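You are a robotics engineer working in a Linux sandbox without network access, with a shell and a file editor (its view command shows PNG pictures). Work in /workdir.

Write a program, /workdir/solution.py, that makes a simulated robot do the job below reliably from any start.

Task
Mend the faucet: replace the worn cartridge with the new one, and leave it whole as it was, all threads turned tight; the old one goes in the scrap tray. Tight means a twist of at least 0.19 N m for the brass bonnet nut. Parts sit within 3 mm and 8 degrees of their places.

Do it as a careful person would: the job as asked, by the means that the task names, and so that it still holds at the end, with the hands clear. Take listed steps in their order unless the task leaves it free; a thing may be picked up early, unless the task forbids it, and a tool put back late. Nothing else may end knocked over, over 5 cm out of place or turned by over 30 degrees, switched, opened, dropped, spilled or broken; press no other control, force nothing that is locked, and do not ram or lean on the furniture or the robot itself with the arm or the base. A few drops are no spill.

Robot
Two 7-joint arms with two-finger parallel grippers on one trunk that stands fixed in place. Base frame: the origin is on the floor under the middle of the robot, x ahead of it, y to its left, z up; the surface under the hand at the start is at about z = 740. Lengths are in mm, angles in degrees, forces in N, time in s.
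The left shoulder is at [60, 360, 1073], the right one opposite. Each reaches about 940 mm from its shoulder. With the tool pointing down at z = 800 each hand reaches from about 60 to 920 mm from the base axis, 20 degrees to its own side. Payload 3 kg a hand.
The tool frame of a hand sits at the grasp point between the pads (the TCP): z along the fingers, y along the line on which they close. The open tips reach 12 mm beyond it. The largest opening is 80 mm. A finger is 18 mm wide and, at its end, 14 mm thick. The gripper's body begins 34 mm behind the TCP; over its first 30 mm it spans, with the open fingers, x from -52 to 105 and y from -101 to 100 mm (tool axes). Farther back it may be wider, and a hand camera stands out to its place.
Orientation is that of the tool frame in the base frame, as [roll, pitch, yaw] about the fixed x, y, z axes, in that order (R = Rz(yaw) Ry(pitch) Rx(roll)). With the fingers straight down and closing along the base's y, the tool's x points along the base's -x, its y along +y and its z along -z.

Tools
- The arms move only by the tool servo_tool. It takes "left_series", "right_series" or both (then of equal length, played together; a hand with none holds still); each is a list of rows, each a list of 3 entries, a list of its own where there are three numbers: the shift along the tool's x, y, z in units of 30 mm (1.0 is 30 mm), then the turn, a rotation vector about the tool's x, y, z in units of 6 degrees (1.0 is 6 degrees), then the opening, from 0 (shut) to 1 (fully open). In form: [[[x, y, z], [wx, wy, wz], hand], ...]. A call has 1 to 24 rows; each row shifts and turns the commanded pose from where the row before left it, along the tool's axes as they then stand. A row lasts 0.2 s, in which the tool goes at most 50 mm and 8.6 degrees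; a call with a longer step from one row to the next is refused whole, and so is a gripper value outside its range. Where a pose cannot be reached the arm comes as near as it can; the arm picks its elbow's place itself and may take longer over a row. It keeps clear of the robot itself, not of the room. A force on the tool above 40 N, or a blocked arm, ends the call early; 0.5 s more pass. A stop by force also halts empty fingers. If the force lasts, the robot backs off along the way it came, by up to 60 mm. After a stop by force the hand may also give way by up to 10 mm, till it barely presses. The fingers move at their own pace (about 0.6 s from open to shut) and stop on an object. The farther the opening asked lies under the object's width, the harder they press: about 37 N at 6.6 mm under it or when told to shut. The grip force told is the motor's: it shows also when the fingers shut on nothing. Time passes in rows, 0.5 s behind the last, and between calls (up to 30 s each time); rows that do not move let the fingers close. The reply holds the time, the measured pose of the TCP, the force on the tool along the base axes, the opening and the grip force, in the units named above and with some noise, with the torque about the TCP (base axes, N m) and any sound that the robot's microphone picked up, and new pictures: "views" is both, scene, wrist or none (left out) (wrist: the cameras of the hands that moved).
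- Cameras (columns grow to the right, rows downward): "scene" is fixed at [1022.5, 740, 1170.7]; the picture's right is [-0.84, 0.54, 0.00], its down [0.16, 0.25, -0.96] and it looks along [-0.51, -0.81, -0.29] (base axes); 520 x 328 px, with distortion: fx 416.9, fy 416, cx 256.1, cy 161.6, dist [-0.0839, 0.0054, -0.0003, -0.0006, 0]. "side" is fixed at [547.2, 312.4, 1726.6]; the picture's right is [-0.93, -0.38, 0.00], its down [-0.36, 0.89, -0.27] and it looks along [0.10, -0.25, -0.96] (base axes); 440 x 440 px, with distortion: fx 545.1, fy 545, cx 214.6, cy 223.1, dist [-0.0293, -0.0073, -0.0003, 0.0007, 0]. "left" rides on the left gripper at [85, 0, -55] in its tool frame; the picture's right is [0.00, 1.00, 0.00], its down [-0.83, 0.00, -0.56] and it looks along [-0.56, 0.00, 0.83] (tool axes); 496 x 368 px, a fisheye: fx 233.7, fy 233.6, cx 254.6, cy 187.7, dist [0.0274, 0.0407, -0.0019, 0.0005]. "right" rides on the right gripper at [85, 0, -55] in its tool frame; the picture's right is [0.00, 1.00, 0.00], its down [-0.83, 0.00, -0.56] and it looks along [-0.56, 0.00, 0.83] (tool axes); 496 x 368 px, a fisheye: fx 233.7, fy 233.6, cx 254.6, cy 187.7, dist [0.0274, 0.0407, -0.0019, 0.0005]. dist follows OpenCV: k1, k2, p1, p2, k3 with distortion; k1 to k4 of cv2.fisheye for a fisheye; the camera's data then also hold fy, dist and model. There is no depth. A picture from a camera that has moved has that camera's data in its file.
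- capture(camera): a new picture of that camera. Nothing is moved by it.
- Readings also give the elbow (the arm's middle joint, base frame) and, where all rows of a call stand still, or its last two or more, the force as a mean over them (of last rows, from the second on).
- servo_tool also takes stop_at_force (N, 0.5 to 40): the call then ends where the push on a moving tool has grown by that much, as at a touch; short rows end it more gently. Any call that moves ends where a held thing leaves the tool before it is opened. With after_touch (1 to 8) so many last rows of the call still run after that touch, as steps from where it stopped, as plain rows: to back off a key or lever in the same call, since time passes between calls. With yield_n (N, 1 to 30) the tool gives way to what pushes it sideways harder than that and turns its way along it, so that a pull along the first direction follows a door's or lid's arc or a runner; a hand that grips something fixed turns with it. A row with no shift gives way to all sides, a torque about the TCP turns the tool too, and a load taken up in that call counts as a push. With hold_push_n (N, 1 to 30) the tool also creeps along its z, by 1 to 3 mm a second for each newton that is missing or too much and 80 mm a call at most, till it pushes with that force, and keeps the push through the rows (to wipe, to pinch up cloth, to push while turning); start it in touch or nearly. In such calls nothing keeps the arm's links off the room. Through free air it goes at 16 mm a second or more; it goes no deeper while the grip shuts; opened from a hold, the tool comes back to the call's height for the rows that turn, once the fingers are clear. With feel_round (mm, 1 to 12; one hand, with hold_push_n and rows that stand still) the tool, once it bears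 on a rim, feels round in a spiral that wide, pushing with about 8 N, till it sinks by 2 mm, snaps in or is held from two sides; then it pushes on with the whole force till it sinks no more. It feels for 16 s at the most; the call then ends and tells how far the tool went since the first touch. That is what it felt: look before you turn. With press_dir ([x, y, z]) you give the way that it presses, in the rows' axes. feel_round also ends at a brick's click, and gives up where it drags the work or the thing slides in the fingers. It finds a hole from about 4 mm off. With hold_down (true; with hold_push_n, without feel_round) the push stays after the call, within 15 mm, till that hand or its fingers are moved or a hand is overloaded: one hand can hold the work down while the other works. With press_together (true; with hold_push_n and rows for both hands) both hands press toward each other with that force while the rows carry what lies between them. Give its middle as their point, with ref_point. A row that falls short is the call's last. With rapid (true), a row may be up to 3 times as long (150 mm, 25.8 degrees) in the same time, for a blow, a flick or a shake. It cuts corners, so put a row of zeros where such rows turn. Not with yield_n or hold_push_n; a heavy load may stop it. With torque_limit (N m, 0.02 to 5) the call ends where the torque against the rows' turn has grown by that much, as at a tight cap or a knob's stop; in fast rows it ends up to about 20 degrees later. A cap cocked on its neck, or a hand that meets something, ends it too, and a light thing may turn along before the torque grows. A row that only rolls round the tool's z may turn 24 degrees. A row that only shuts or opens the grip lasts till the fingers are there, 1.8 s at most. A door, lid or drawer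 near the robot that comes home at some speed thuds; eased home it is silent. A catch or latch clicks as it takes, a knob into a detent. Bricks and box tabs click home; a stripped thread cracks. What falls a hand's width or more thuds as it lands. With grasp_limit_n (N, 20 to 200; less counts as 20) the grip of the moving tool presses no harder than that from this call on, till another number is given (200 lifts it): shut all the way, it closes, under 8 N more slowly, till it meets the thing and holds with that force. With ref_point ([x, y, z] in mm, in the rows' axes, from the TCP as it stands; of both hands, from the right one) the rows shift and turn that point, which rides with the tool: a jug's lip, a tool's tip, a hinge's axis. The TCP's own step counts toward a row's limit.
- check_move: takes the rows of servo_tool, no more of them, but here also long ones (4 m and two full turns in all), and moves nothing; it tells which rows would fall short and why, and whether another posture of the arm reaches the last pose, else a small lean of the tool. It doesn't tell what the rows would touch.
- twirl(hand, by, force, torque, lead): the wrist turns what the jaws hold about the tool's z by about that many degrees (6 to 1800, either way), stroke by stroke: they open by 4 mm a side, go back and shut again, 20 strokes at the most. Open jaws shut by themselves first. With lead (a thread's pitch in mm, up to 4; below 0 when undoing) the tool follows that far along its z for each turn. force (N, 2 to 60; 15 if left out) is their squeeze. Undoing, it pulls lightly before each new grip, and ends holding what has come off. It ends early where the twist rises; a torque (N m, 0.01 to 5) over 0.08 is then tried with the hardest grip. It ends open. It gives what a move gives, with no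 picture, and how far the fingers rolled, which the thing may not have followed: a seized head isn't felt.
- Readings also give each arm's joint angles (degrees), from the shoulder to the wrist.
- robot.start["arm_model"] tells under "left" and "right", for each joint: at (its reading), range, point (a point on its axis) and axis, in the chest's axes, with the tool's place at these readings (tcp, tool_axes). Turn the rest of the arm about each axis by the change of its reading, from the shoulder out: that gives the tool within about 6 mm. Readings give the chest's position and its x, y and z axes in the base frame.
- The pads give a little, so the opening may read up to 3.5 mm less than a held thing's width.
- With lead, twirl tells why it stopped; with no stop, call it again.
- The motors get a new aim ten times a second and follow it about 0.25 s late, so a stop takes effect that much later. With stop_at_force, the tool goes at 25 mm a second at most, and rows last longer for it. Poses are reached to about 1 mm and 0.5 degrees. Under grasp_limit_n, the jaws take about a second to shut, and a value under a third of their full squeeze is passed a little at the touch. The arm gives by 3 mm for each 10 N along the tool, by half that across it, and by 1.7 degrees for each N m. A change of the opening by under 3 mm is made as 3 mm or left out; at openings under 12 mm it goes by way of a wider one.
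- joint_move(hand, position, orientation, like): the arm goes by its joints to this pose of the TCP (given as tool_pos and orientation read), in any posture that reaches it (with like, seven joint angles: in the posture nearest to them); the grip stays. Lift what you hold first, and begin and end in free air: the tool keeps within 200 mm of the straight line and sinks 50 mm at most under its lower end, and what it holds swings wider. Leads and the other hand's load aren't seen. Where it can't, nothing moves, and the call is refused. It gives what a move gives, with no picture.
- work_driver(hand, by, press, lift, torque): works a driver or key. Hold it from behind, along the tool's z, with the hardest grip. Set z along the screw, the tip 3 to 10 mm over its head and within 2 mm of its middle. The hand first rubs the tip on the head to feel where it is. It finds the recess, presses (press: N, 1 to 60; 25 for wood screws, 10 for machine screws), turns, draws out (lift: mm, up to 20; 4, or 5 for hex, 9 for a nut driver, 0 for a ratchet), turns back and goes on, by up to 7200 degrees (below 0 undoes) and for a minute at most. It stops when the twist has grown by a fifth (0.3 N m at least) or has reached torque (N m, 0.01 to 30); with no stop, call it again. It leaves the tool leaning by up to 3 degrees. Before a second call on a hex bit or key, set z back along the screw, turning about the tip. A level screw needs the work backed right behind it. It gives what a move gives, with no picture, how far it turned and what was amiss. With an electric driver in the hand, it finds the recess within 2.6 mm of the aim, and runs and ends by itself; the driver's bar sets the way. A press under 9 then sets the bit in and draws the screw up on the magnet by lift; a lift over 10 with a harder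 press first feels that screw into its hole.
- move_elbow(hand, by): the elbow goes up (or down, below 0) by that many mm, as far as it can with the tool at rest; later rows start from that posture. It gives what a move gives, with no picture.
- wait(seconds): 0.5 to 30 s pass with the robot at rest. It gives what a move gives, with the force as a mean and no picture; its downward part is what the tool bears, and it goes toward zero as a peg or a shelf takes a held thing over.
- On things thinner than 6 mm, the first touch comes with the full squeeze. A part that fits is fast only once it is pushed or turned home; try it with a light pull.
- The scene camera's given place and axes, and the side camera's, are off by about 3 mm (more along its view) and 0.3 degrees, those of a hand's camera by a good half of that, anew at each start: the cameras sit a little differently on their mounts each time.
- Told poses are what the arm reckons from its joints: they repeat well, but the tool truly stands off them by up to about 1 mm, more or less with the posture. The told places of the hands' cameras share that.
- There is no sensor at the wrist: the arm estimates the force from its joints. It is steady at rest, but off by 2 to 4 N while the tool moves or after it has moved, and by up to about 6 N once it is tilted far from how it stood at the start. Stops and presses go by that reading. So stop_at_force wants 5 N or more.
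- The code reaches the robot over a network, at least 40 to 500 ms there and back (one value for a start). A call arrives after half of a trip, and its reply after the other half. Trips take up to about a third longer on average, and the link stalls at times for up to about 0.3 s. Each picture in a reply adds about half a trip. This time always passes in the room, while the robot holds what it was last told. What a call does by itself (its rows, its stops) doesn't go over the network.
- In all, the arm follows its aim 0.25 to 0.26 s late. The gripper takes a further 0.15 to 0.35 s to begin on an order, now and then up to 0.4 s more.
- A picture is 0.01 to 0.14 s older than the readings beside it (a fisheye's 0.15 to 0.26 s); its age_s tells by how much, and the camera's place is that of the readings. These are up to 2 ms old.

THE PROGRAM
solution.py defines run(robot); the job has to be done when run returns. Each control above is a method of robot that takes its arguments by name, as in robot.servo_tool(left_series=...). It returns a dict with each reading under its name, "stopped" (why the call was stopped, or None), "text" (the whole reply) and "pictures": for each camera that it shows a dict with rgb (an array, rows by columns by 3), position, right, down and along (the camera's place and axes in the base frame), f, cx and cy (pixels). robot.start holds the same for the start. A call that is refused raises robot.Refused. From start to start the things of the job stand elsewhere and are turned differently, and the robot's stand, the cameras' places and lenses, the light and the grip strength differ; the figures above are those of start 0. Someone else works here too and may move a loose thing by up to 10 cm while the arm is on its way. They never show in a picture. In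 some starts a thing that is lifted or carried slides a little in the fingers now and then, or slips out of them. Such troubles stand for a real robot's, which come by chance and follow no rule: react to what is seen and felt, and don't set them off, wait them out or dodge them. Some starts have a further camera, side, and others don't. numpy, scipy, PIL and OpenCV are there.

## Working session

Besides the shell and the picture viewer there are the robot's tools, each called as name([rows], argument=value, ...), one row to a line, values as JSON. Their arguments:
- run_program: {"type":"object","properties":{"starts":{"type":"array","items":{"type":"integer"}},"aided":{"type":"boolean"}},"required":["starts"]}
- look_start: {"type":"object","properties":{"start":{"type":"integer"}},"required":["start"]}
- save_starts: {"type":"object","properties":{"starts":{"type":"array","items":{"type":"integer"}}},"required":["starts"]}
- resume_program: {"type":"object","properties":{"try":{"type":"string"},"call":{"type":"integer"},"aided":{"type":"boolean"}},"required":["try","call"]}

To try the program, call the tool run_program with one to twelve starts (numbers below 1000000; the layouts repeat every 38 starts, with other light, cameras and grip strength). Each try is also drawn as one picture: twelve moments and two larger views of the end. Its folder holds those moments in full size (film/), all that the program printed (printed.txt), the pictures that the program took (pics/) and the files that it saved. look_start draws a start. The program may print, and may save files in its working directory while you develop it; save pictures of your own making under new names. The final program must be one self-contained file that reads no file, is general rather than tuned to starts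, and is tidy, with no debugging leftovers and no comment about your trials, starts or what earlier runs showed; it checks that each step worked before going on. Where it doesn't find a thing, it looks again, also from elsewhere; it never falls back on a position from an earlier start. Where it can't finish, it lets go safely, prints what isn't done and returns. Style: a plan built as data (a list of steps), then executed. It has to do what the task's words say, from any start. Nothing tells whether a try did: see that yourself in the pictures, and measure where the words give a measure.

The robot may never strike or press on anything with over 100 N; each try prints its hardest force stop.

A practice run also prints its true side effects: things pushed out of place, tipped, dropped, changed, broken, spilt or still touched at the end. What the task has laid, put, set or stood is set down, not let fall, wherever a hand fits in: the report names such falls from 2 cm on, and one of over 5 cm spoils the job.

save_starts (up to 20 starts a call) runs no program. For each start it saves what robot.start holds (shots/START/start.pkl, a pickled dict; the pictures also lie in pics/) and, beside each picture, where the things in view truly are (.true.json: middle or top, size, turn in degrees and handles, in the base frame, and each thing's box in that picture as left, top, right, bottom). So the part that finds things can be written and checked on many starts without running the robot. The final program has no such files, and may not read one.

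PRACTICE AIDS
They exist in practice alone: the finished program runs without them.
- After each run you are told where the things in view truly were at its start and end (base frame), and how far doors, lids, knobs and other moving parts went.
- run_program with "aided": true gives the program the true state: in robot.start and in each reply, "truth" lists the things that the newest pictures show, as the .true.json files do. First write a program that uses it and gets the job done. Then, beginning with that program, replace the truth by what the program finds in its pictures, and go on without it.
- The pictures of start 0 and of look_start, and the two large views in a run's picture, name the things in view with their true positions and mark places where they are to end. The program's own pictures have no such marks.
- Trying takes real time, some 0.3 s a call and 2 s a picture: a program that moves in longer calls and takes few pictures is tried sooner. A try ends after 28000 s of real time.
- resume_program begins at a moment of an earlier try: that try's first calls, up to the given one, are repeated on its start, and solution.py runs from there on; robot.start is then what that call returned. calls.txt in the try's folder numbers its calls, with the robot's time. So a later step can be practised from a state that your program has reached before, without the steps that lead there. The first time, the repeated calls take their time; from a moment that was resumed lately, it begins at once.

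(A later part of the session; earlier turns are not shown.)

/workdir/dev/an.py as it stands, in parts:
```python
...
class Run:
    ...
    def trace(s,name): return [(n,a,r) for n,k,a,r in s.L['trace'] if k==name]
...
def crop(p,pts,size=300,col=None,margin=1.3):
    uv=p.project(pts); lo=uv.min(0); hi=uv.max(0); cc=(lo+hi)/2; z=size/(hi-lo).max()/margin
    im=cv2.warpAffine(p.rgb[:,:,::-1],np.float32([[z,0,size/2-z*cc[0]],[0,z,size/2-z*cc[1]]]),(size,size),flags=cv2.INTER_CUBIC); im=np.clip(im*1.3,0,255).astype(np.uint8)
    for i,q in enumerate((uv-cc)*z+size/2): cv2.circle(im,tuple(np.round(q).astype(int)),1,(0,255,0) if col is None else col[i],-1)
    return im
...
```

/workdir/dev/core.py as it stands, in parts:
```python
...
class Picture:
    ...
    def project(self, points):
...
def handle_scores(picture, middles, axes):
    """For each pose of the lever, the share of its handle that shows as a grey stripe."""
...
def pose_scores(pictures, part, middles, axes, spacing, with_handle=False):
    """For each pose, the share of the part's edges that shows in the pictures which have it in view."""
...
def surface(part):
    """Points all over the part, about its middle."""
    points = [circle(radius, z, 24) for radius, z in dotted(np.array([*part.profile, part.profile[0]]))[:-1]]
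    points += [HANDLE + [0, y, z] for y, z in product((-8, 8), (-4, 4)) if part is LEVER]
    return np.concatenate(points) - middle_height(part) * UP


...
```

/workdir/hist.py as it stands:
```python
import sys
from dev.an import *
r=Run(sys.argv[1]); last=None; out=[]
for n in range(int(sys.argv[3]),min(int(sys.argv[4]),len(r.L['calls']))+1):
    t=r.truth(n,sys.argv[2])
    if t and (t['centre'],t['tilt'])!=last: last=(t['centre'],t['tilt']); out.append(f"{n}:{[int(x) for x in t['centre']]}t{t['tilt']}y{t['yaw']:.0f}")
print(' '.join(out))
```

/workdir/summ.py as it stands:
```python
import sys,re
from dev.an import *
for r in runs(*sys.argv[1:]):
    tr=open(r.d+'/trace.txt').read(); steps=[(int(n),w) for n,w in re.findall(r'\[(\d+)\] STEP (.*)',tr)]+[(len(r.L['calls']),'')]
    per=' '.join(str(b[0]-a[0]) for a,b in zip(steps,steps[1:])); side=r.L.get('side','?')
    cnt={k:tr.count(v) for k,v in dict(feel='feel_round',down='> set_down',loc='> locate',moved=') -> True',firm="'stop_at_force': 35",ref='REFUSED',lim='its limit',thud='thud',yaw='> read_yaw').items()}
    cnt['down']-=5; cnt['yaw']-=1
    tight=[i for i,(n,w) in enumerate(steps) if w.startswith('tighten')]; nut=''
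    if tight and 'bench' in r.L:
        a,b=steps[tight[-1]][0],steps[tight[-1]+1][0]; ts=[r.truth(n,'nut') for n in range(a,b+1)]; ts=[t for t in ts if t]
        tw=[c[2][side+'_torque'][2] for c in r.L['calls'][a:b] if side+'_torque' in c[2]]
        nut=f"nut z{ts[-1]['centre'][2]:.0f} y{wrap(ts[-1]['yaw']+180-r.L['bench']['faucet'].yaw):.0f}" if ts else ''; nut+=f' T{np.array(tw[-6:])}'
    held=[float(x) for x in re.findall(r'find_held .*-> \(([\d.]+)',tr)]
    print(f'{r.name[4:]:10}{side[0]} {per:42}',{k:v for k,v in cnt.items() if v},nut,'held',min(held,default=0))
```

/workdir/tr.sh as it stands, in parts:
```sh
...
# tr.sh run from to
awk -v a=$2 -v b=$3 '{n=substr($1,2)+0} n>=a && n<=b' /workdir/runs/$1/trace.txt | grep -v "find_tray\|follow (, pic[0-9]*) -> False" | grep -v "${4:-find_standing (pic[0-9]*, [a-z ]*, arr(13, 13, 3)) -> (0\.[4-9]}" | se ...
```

run_program(starts=[77,89,90,91,92,93,94,95,97,98,99,102], aided=true)

```text
start 77: the program ran to its end; ended at 581 s after 312 calls; force stops 0; side effects: none; picture: runs/059_start77/film.png
truly, at the start (base frame, mm): new cartridge middle [675.0, -82.0, 777.0], turned 163.0 degrees; faucet lever middle [780.0, -70.0, 879.0], turned -90.0 degrees; chrome dome middle [780.0, -105.0, 834.0], turned -90.0 degrees; scrap tray top [734.0, 60.0, 744.0], turned -58.0 degrees; blue liner tile middle [650.0, 204.0, 748.0], turned 0.0 degrees; patterned tile middle [693.0, 267.0, 745.0], turned 90.0 degrees; green tile middle [614.0, 267.0, 745.0], turned -90.0 degrees; blue liner tile middle [785.0, 204.0, 748.0], turned 0.0 degrees; scrap tray middle [734.0, 60.0, 752.0], turned -58.0 degrees; long white tile middle [798.0, 267.0, 745.0], turned 0.0 degrees; patterned tile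 middle [693.0, 346.0, 745.0], turned -90.0 degrees; green tile middle [614.0, 346.0, 745.0], turned -90.0 degrees; long white tile middle [798.0, 346.0, 745.0], turned 0.0 degrees
truly, at the end (base frame, mm): new cartridge middle [782.0, -105.0, 839.0], turned -90.0 degrees; faucet lever middle [780.0, -70.0, 879.0], turned -90.0 degrees; chrome dome middle [780.0, -105.0, 834.0], turned -90.0 degrees; worn cartridge middle [729.0, 55.0, 781.0], turned -140.0 degrees; scrap tray top [734.0, 60.0, 744.0], turned -58.0 degrees; scrap tray middle [734.0, 60.0, 752.0], turned -58.0 degrees; faucet leaflet middle [1082.0, -47.0, 873.0], turned -104.0 degrees; blue liner tile middle [785.0, 204.0, 748.0], turned 0.0 degrees
[312] The faucet is mended.

start 89: the program ran to its end; ended at 677 s after 308 calls; force stops 0; side effects: none; picture: runs/059_start89/film.png
truly, at the start (base frame, mm): new cartridge middle [767.0, -163.0, 777.0], turned 99.0 degrees; faucet lever middle [714.0, -106.0, 879.0], turned -135.0 degrees; chrome dome middle [689.0, -131.0, 834.0], turned -135.0 degrees; scrap tray top [776.0, 81.0, 744.0], turned -142.0 degrees; scrap tray middle [776.0, 81.0, 752.0], turned -142.0 degrees
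truly, at the end (base frame, mm): new cartridge middle [691.0, -132.0, 839.0], turned -135.0 degrees; faucet lever middle [715.0, -106.0, 879.0], turned -135.0 degrees; chrome dome middle [689.0, -131.0, 834.0], turned -134.0 degrees; worn cartridge middle [778.0, 76.0, 781.0], turned -161.0 degrees; scrap tray top [776.0, 81.0, 744.0], turned -142.0 degrees; scrap tray middle [776.0, 81.0, 752.0], turned -142.0 degrees; faucet leaflet middle [995.0, -289.0, 873.0], turned -130.0 degrees; blue liner tile middle [911.0, 84.0, 748.0], turned -45.0 degrees
[308] The faucet is mended.

start 90: the program ran to its end; ended at 582 s after 344 calls; force stops 0; side effects: none; picture: runs/059_start90/film.png
truly, at the start (base frame, mm): new cartridge middle [561.0, -7.0, 777.0], turned -37.0 degrees; faucet lever middle [644.0, -35.0, 879.0], turned -135.0 degrees; chrome dome middle [619.0, -60.0, 834.0], turned -135.0 degrees; scrap tray top [610.0, 114.0, 744.0], turned -136.0 degrees; scrap tray middle [610.0, 114.0, 752.0], turned -136.0 degrees; faucet leaflet middle [819.0, -142.0, 873.0], turned -126.0 degrees; blue liner tile middle [745.0, 250.0, 748.0], turned -45.0 degrees
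truly, at the end (base frame, mm): new cartridge middle [620.0, -61.0, 839.0], turned -135.0 degrees; faucet lever middle [644.0, -35.0, 879.0], turned -135.0 degrees; chrome dome middle [619.0, -60.0, 834.0], turned -135.0 degrees; worn cartridge middle [612.0, 114.0, 781.0], turned -100.0 degrees; scrap tray top [610.0, 114.0, 744.0], turned -136.0 degrees; faucet leaflet middle [819.0, -142.0, 873.0], turned -126.0 degrees; scrap tray middle [610.0, 114.0, 752.0], turned -136.0 degrees; blue liner tile middle [841.0, 155.0, 748.0], turned -45.0 degrees
[344] The faucet is mended.

start 91: the program ran to its end; ended at 527 s after 316 calls; force stops 0; side effects: none; picture: runs/059_start91/film.png
truly, at the start (base frame, mm): new cartridge middle [775.0, -217.0, 777.0], turned -51.0 degrees; faucet lever middle [714.0, -106.0, 879.0], turned -135.0 degrees; chrome dome middle [689.0, -131.0, 834.0], turned -135.0 degrees; scrap tray top [795.0, 61.0, 744.0], turned -103.0 degrees; blue liner tile middle [816.0, 180.0, 748.0], turned -45.0 degrees; scrap tray middle [795.0, 61.0, 752.0], turned -103.0 degrees; green tile middle [835.0, 250.0, 745.0], turned -135.0 degrees; patterned tile middle [891.0, 194.0, 745.0], turned 45.0 degrees; blue liner tile middle [911.0, 84.0, 748.0], turned -45.0 degrees; green tile middle [891.0, 305.0, 745.0], turned -135.0 degrees
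truly, at the end (base frame, mm): new cartridge middle [691.0, -132.0, 839.0], turned -135.0 degrees; faucet lever middle [715.0, -105.0, 879.0], turned -135.0 degrees; chrome dome middle [689.0, -131.0, 834.0], turned -135.0 degrees; worn cartridge middle [799.0, 44.0, 781.0], turned -175.0 degrees; scrap tray top [795.0, 61.0, 744.0], turned -103.0 degrees; scrap tray middle [795.0, 61.0, 752.0], turned -103.0 degrees; faucet leaflet middle [1013.0, -255.0, 873.0], turned -133.0 degrees; blue liner tile middle [911.0, 84.0, 748.0], turned -45.0 degrees; blue liner tile middle [816.0, 180.0, 748.0], turned -45.0 degrees
[316] The faucet is mended.

start 92: the program ran to its end; ended at 690 s after 408 calls; force stops 0; side effects: none; picture: runs/059_start92/film.png
truly, at the start (base frame, mm): new cartridge middle [490.0, -99.0, 777.0], turned 22.0 degrees; faucet lever middle [608.0, 0.0, 879.0], turned -135.0 degrees; chrome dome middle [583.0, -25.0, 834.0], turned -135.0 degrees; scrap tray top [418.0, -14.0, 744.0], turned 85.0 degrees; blue liner tile middle [710.0, 286.0, 748.0], turned -45.0 degrees; green tile middle [729.0, 356.0, 745.0], turned -135.0 degrees; blue liner tile middle [805.0, 190.0, 748.0], turned -45.0 degrees; patterned tile middle [785.0, 300.0, 745.0], turned 45.0 degrees; scrap tray middle [418.0, -14.0, 752.0], turned 85.0 degrees; long white tile middle [859.0, 226.0, 745.0], turned -45.0 degrees; green tile middle [785.0, 412.0, 745.0], turned -135.0 degrees
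truly, at the end (base frame, mm): new cartridge middle [585.0, -26.0, 839.0], turned -135.0 degrees; faucet lever middle [609.0, 1.0, 879.0], turned -135.0 degrees; chrome dome middle [583.0, -25.0, 834.0], turned -135.0 degrees; worn cartridge middle [420.0, -14.0, 781.0], turned -100.0 degrees; scrap tray top [418.0, -14.0, 744.0], turned 85.0 degrees; scrap tray middle [418.0, -14.0, 752.0], turned 85.0 degrees; faucet leaflet middle [907.0, -129.0, 873.0], turned -149.0 degrees; blue liner tile middle [805.0, 190.0, 748.0], turned -45.0 degrees
[327] While trying to push the lever back on: the lever did not come between the jaws.
[408] The faucet is mended.

start 93: the program ran to its end; ended at 668 s after 416 calls; force stops 1, the hardest at 45 N; side effects: none; picture: runs/059_start93/film.png
truly, at the start (base frame, mm): new cartridge middle [690.0, -110.0, 777.0], turned -105.0 degrees; faucet lever middle [780.0, 30.0, 879.0], turned -90.0 degrees; chrome dome middle [780.0, -5.0, 834.0], turned -90.0 degrees; scrap tray top [664.0, 90.0, 744.0], turned -74.0 degrees; blue liner tile middle [650.0, 304.0, 748.0], turned 0.0 degrees; green tile middle [614.0, 367.0, 745.0], turned -90.0 degrees; green tile middle [614.0, 446.0, 745.0], turned -90.0 degrees; patterned tile middle [693.0, 367.0, 745.0], turned 90.0 degrees; scrap tray middle [664.0, 90.0, 752.0], turned -74.0 degrees; patterned tile middle [693.0, 446.0, 745.0], turned -90.0 degrees
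truly, at the end (base frame, mm): new cartridge middle [782.0, -5.0, 839.0], turned -91.0 degrees; faucet lever middle [781.0, 31.0, 879.0], turned -91.0 degrees; chrome dome middle [780.0, -5.0, 834.0], turned -90.0 degrees; worn cartridge middle [667.0, 88.0, 781.0], turned -100.0 degrees; scrap tray top [664.0, 90.0, 744.0], turned -74.0 degrees; scrap tray middle [664.0, 90.0, 752.0], turned -74.0 degrees; faucet leaflet middle [985.0, 93.0, 873.0], turned -92.0 degrees
[185] While trying to put the ring back: the ring did not come between the jaws.
[346] While trying to tighten the nut: the arm was stopped (stopped in row 2 (right hand): the force on the tool passed its limit at 45 N (the readings are from after the stop); the commanded pose is now th
[416] The faucet is mended.

start 94: the program ran to its end; ended at 615 s after 327 calls; force stops 0; side effects: none; picture: runs/059_start94/film.png
truly, at the start (base frame, mm): new cartridge middle [469.0, 5.0, 777.0], turned 62.0 degrees; faucet lever middle [714.0, 36.0, 879.0], turned -135.0 degrees; chrome dome middle [689.0, 11.0, 834.0], turned -135.0 degrees; scrap tray top [701.0, 250.0, 744.0], turned -129.0 degrees; scrap tray middle [701.0, 250.0, 752.0], turned -129.0 degrees; blue liner tile middle [816.0, 321.0, 748.0], turned -45.0 degrees; green tile middle [835.0, 391.0, 745.0], turned -135.0 degrees
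truly, at the end (base frame, mm): new cartridge middle [691.0, 9.0, 839.0], turned -135.0 degrees; faucet lever middle [715.0, 36.0, 879.0], turned -135.0 degrees; chrome dome middle [689.0, 11.0, 834.0], turned -135.0 degrees; worn cartridge middle [702.0, 247.0, 781.0], turned -150.0 degrees; scrap tray top [701.0, 250.0, 744.0], turned -129.0 degrees; faucet leaflet middle [902.0, -114.0, 873.0], turned -131.0 degrees; scrap tray middle [701.0, 250.0, 752.0], turned -129.0 degrees; blue liner tile middle [911.0, 226.0, 748.0], turned -45.0 degrees
[327] The faucet is mended.

start 95: the program ran to its end; ended at 684 s after 368 calls; force stops 0; side effects: none; picture: runs/059_start95/film.png
truly, at the start (base frame, mm): new cartridge middle [766.0, 123.0, 777.0], turned 154.0 degrees; faucet lever middle [644.0, 36.0, 879.0], turned -135.0 degrees; chrome dome middle [619.0, 11.0, 834.0], turned -135.0 degrees; scrap tray top [650.0, 183.0, 744.0], turned -142.0 degrees; scrap tray middle [650.0, 183.0, 752.0], turned -142.0 degrees; blue liner tile middle [745.0, 321.0, 748.0], turned -45.0 degrees; green tile middle [764.0, 391.0, 745.0], turned -135.0 degrees; faucet leaflet middle [845.0, -126.0, 873.0], turned -129.0 degrees; patterned tile middle [820.0, 335.0, 745.0], turned 45.0 degrees; green tile middle [820.0, 447.0, 745.0], turned -135.0 degrees; blue liner tile middle [841.0, 226.0, 748.0], turned -45.0 degrees
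truly, at the end (base frame, mm): new cartridge middle [620.0, 9.0, 839.0], turned -135.0 degrees; faucet lever middle [644.0, 36.0, 879.0], turned -135.0 degrees; chrome dome middle [619.0, 11.0, 834.0], turned -135.0 degrees; worn cartridge middle [651.0, 181.0, 781.0], turned -150.0 degrees; scrap tray top [650.0, 183.0, 744.0], turned -142.0 degrees; faucet leaflet middle [845.0, -126.0, 873.0], turned -129.0 degrees; scrap tray middle [650.0, 183.0, 752.0], turned -142.0 degrees; blue liner tile middle [841.0, 226.0, 748.0], turned -45.0 degrees
[210] While trying to put the ring back: something is in the way of the hand.
[368] The faucet is mended.

start 97: the program ran to its end; ended at 536 s after 334 calls; force stops 0; side effects: none; picture: runs/059_start97/film.png
truly, at the start (base frame, mm): new cartridge middle [525.0, -183.0, 777.0], turned -38.0 degrees; faucet lever middle [714.0, -106.0, 879.0], turned -135.0 degrees; chrome dome middle [689.0, -131.0, 834.0], turned -135.0 degrees; scrap tray top [665.0, 14.0, 744.0], turned -141.0 degrees; scrap tray middle [665.0, 14.0, 752.0], turned -141.0 degrees
truly, at the end (base frame, mm): new cartridge middle [691.0, -132.0, 839.0], turned -135.0 degrees; faucet lever middle [715.0, -106.0, 879.0], turned -135.0 degrees; chrome dome middle [689.0, -131.0, 834.0], turned -135.0 degrees; worn cartridge middle [668.0, 13.0, 781.0], turned -100.0 degrees; scrap tray top [665.0, 14.0, 744.0], turned -141.0 degrees; faucet leaflet middle [895.0, -229.0, 873.0], turned -148.0 degrees; scrap tray middle [665.0, 14.0, 752.0], turned -141.0 degrees; blue liner tile middle [911.0, 84.0, 748.0], turned -45.0 degrees
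[334] The faucet is mended.

start 98: the program ran to its end; ended at 533 s after 321 calls; force stops 0; side effects: none; picture: runs/059_start98/film.png
truly, at the start (base frame, mm): new cartridge middle [455.0, -47.0, 777.0], turned 11.0 degrees; faucet lever middle [608.0, 0.0, 879.0], turned -135.0 degrees; chrome dome middle [583.0, -25.0, 834.0], turned -135.0 degrees; scrap tray top [631.0, 186.0, 744.0], turned -118.0 degrees; scrap tray middle [631.0, 186.0, 752.0], turned -118.0 degrees; faucet leaflet middle [883.0, -106.0, 873.0], turned -123.0 degrees; blue liner tile middle [710.0, 286.0, 748.0], turned -45.0 degrees
truly, at the end (base frame, mm): new cartridge middle [585.0, -26.0, 839.0], turned -135.0 degrees; faucet lever middle [609.0, 0.0, 879.0], turned -135.0 degrees; chrome dome middle [583.0, -25.0, 834.0], turned -136.0 degrees; worn cartridge middle [632.0, 183.0, 781.0], turned -150.0 degrees; scrap tray top [631.0, 186.0, 744.0], turned -118.0 degrees; scrap tray middle [631.0, 186.0, 752.0], turned -118.0 degrees; faucet leaflet middle [883.0, -106.0, 873.0], turned -123.0 degrees; blue liner tile middle [805.0, 190.0, 748.0], turned -45.0 degrees
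[321] The faucet is mended.

start 99: the program ran to its end; ended at 1576 s after 476 calls; force stops 0; side effects: none; picture: runs/059_start99/film.png
truly, at the start (base frame, mm): new cartridge middle [481.0, 37.0, 777.0], turned -24.0 degrees; faucet lever middle [644.0, 36.0, 879.0], turned -135.0 degrees; chrome dome middle [619.0, 11.0, 834.0], turned -135.0 degrees; scrap tray top [601.0, 212.0, 744.0], turned -127.0 degrees; scrap tray middle [601.0, 212.0, 752.0], turned -127.0 degrees; blue liner tile middle [745.0, 321.0, 748.0], turned -45.0 degrees; faucet leaflet middle [850.0, -73.0, 873.0], turned -129.0 degrees; green tile middle [764.0, 391.0, 745.0], turned -135.0 degrees
truly, at the end (base frame, mm): new cartridge middle [481.0, 37.0, 777.0], turned -24.0 degrees; faucet lever middle [388.0, 106.0, 749.0], turned -50.0 degrees; chrome dome middle [619.0, 11.0, 834.0], turned -135.0 degrees; worn cartridge middle [620.0, 9.0, 839.0], turned -135.0 degrees; scrap tray top [601.0, 212.0, 744.0], turned -127.0 degrees; faucet leaflet middle [850.0, -73.0, 873.0], turned -129.0 degrees
[34] While trying to take off the lever: the arm was stopped (stopped in row 2 (left hand): the held thing left the tool; the commanded pose is now the measured one).
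[147] While trying to take off the lever: the lever is not to be seen.
[259] While trying to take off the lever: the lever is not to be seen.
[371] While trying to take off the lever: the lever is not to be seen.
[475] While trying to take off the lever: the lever is not to be seen.
[476] Not done: take off the lever; take off the dome; unscrew the nut; take off the ring; put the worn cartridge in the tray; push in the new cartridge; put the ring back; put the nut back; tighten the nut

start 102: the program ran to its end; ended at 562 s after 327 calls; force stops 1, the hardest at 48 N; side effects: none; picture: runs/059_start102/film.png
truly, at the start (base frame, mm): new cartridge middle [614.0, -111.0, 777.0], turned 94.0 degrees; faucet lever middle [644.0, 36.0, 879.0], turned -135.0 degrees; chrome dome middle [619.0, 11.0, 834.0], turned -135.0 degrees; scrap tray top [683.0, 177.0, 744.0], turned -163.0 degrees; scrap tray middle [683.0, 177.0, 752.0], turned -163.0 degrees; blue liner tile middle [745.0, 321.0, 748.0], turned -45.0 degrees; green tile middle [764.0, 391.0, 745.0], turned -135.0 degrees; patterned tile middle [820.0, 335.0, 745.0], turned 45.0 degrees; blue liner tile middle [841.0, 226.0, 748.0], turned -45.0 degrees; green tile middle [820.0, 447.0, 745.0], turned -135.0 degrees; long white tile middle [894.0, 261.0, 745.0], turned -45.0 degrees; patterned tile middle [876.0, 391.0, 745.0], turned -135.0 degrees
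truly, at the end (base frame, mm): new cartridge middle [620.0, 9.0, 839.0], turned -135.0 degrees; faucet lever middle [644.0, 35.0, 879.0], turned -135.0 degrees; chrome dome middle [619.0, 11.0, 834.0], turned -135.0 degrees; worn cartridge middle [685.0, 174.0, 781.0], turned -150.0 degrees; scrap tray top [683.0, 177.0, 744.0], turned -163.0 degrees; scrap tray middle [683.0, 177.0, 752.0], turned -163.0 degrees; faucet leaflet middle [911.0, -46.0, 873.0], turned -132.0 degrees; blue liner tile middle [841.0, 226.0, 748.0], turned -45.0 degrees
[327] The faucet is mended.
```

```bash
cd /workdir; python3 summ.py 059; python3 hist.py 059_start99 lever 30 480 | cut -c1-500; grep "find_lying" runs/059_start99/trace.txt | head -16 | sed 's/, arr([0-9, ]*)//g; s/((pic.*lever)//' | cut -c1-150
```

```text
start77   r 26 16 17 52 17 17 29 19 17 60 20 20 2      {} nut z833 y-1 T[ 0.32  0.31  0.37  0.94 -0.18 -0.15] held 0.43
start89   r 26 18 17 54 17 17 29 21 17 50 20 20 2      {'feel': 1} nut z833 y-2 T[ 0.08 -0.24  0.3   0.94 -0.19 -0.15] held 0.4
start90   r 26 18 17 52 17 17 28 19 17 77 26 28 2      {'moved': 1, 'yaw': 1} nut z833 y-7 T[0.14 0.17 0.74 0.91 0.1  0.16] held 0.46
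start91   r 26 18 17 52 17 17 28 19 17 63 20 20 2      {} nut z833 y-1 T[ 0.2   0.19  0.48  0.93 -0.15 -0.19] held 0.42
start92   r 26 18 17 51 17 17 28 20 17 86 20 27 62 2   {'loc': 2, 'yaw': 2} nut z833 y-4 T[ 0.14  0.2   0.39  1.06 -0.11 -0.03] held 0.5
start93   r 26 18 17 52 17 17 28 27 18 17 110 27 20 20 2 {'loc': 1, 'lim': 2} nut z833 y-1 T[ 0.04  0.38  0.69  0.76 -0.14 -0.03] held 0.39
start94   l 32 18 17 51 19 17 28 19 17 67 20 20 2      {} nut z833 y-4 T[ 0.51  0.66  0.51  1.07  0.13 -0.01] held 0.45
start95   l 26 18 17 51 17 17 53 11 19 17 80 20 20 2   {'down': 1, 'moved': 3} nut z833 y-9 T[ 0.57  0.53  0.79  1.08  0.06 -0.07] held 0.44
start97   r 26 16 17 52 17 17 28 19 17 83 20 20 2      {} nut z833 y2 T[ 0.56  0.15  0.56  1.32 -0.04 -0.09] held 0.41
start98   l 26 18 17 52 17 17 29 19 17 67 20 20 2      {} nut z833 y-1 T[ 0.04  0.09  0.37  0.85 -0.11 -0.12] held 0.39
start99   l 26 450                                     {'down': -5, 'loc': 4, 'thud': 1, 'yaw': -1}  held 0
start102  l 26 18 17 51 19 17 30 20 17 70 20 20 2      {'moved': 2, 'firm': 2, 'lim': 1} nut z833 y-1 T[ 0.62  0.79  0.63  0.89 -0.09 -0.07] held 0.37
30:[644, 36, 879]t4y-135 33:[644, 36, 893]t4y-135 34:[540, 83, 808]t76y-65 35:[388, 106, 749]t179y-50
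[43] find_lying  -> (0.13, Pose([680.59  88.25 764.25] tilt93 top>-43 x[0.61 0.63 0.49])) 6.1s
[51] find_lying  -> (0.27, Pose([409.3   79.8  754.08] tilt178 top>150 x[ 0.7  -0.71 -0.04])) 17.0s
[59] find_lying  -> (0.27, Pose([409.92  78.64 754.36] tilt175 top>52 x[-0.65  0.76  0.02])) 2.4s
[59] find_lying  -> (0.25, Pose([ 674.21 -152.69  764.24] tilt98 top>136 x[ 0.7   0.7  -0.15])) 15.3s
[67] find_lying  -> (0.20, Pose([ 673.89 -154.34  764.07] tilt96 top>140 x[ 0.58  0.6  -0.55])) 2.6s
[67] find_lying  -> (0.19, Pose([682.12  93.74 763.94] tilt89 top>-46 x[-0.71 -0.68  0.15])) 15.8s
[75] find_lying  -> (0.28, Pose([641.8   57.91 779.35] tilt94 top>-42 x[0.49 0.47 0.74])) 17.2s
[83] find_lying  -> (0.13, Pose([681.17  36.71 779.72] tilt101 top>120 x[ 0.87  0.49 -0.04])) 2.5s
[83] find_lying  -> (0.21, Pose([740.19 -65.03 757.87] tilt95 top>131 x[ 0.75  0.63 -0.19])) 15.7s
[91] find_lying  -> (0.17, Pose([770.54 -37.86 762.05] tilt94 top>138 x[ 0.65  0.69 -0.34])) 2.8s
[91] find_lying  -> (0.19, Pose([833.95  40.   762.55] tilt91 top>138 x[-0.54 -0.59  0.6 ])) 14.3s
[99] find_lying  -> (0.25, Pose([760.37 382.84 754.48] tilt76 top>44 x[ 0.7  -0.71 -0.01])) 15.2s
[107] find_lying  -> (0.17, Pose([790.12 424.53 760.19] tilt84 top>-134 x[ 0.64 -0.54  0.55])) 2.5s
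[107] find_lying  -> (0.22, Pose([814.66 325.69 763.02] tilt85 top>47 x[-0.    0.12 -0.99])) 15.0s
[115] find_lying  -> (0.19, Pose([795.13 370.38 762.29] tilt82 top>-44 x[0.21 0.39 0.89])) 2.3s
[115] find_lying  -> (0.23, Pose([855.93 213.4  763.24] tilt76 top>53 x[-0.69  0.62 -0.37])) 13.7s
```

```bash
cd /workdir; cat > t51.py <<'EOF'
from dev.an import *
r=Run('059_start99'); n,a,res=r.trace('find_lying')[2]; pose=res[1]; ims=[]
for k in (53,55,57,59):
    p=r.pic(k); pts=pose.middle+surface(LEVER)[::3]@pose.axes.T
    im=crop(p,pts,380,margin=1.5); ims.append(im)
    print(k,p.place,pose_scores([p],LEVER,pose.middle[None],pose.axes[None],3.0),handle_scores(p,pose.middle[None],pose.axes[None]))
raw=[]
for k in (53,55,57,59):
    p=r.pic(k); pts=pose.middle+surface(LEVER)[::3]@pose.axes.T
    uv=p.project(pts); lo=uv.min(0); hi=uv.max(0); cc=(lo+hi)/2; z=380/(hi-lo).max()/1.5
    raw.append(np.clip(cv2.warpAffine(p.rgb[:,:,::-1],np.float32([[z,0,190-z*cc[0]],[0,z,190-z*cc[1]]]),(380,380),flags=cv2.INTER_CUBIC)*1.3,0,255).astype(np.uint8))
cv2.imwrite('view/a.png',np.vstack([np.hstack(raw),np.hstack(ims)]))
EOF
python3 t51.py
```

```text
53 [511.89  -0.1  990.8 ] [0.24] [0.62]
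55 [484.19 186.39 990.3 ] [0.23] [0.12]
57 [306.67 161.9  990.  ] [0.24] [0.66]
59 [321.75 -17.11 989.55] [0.32] [0.29]
```

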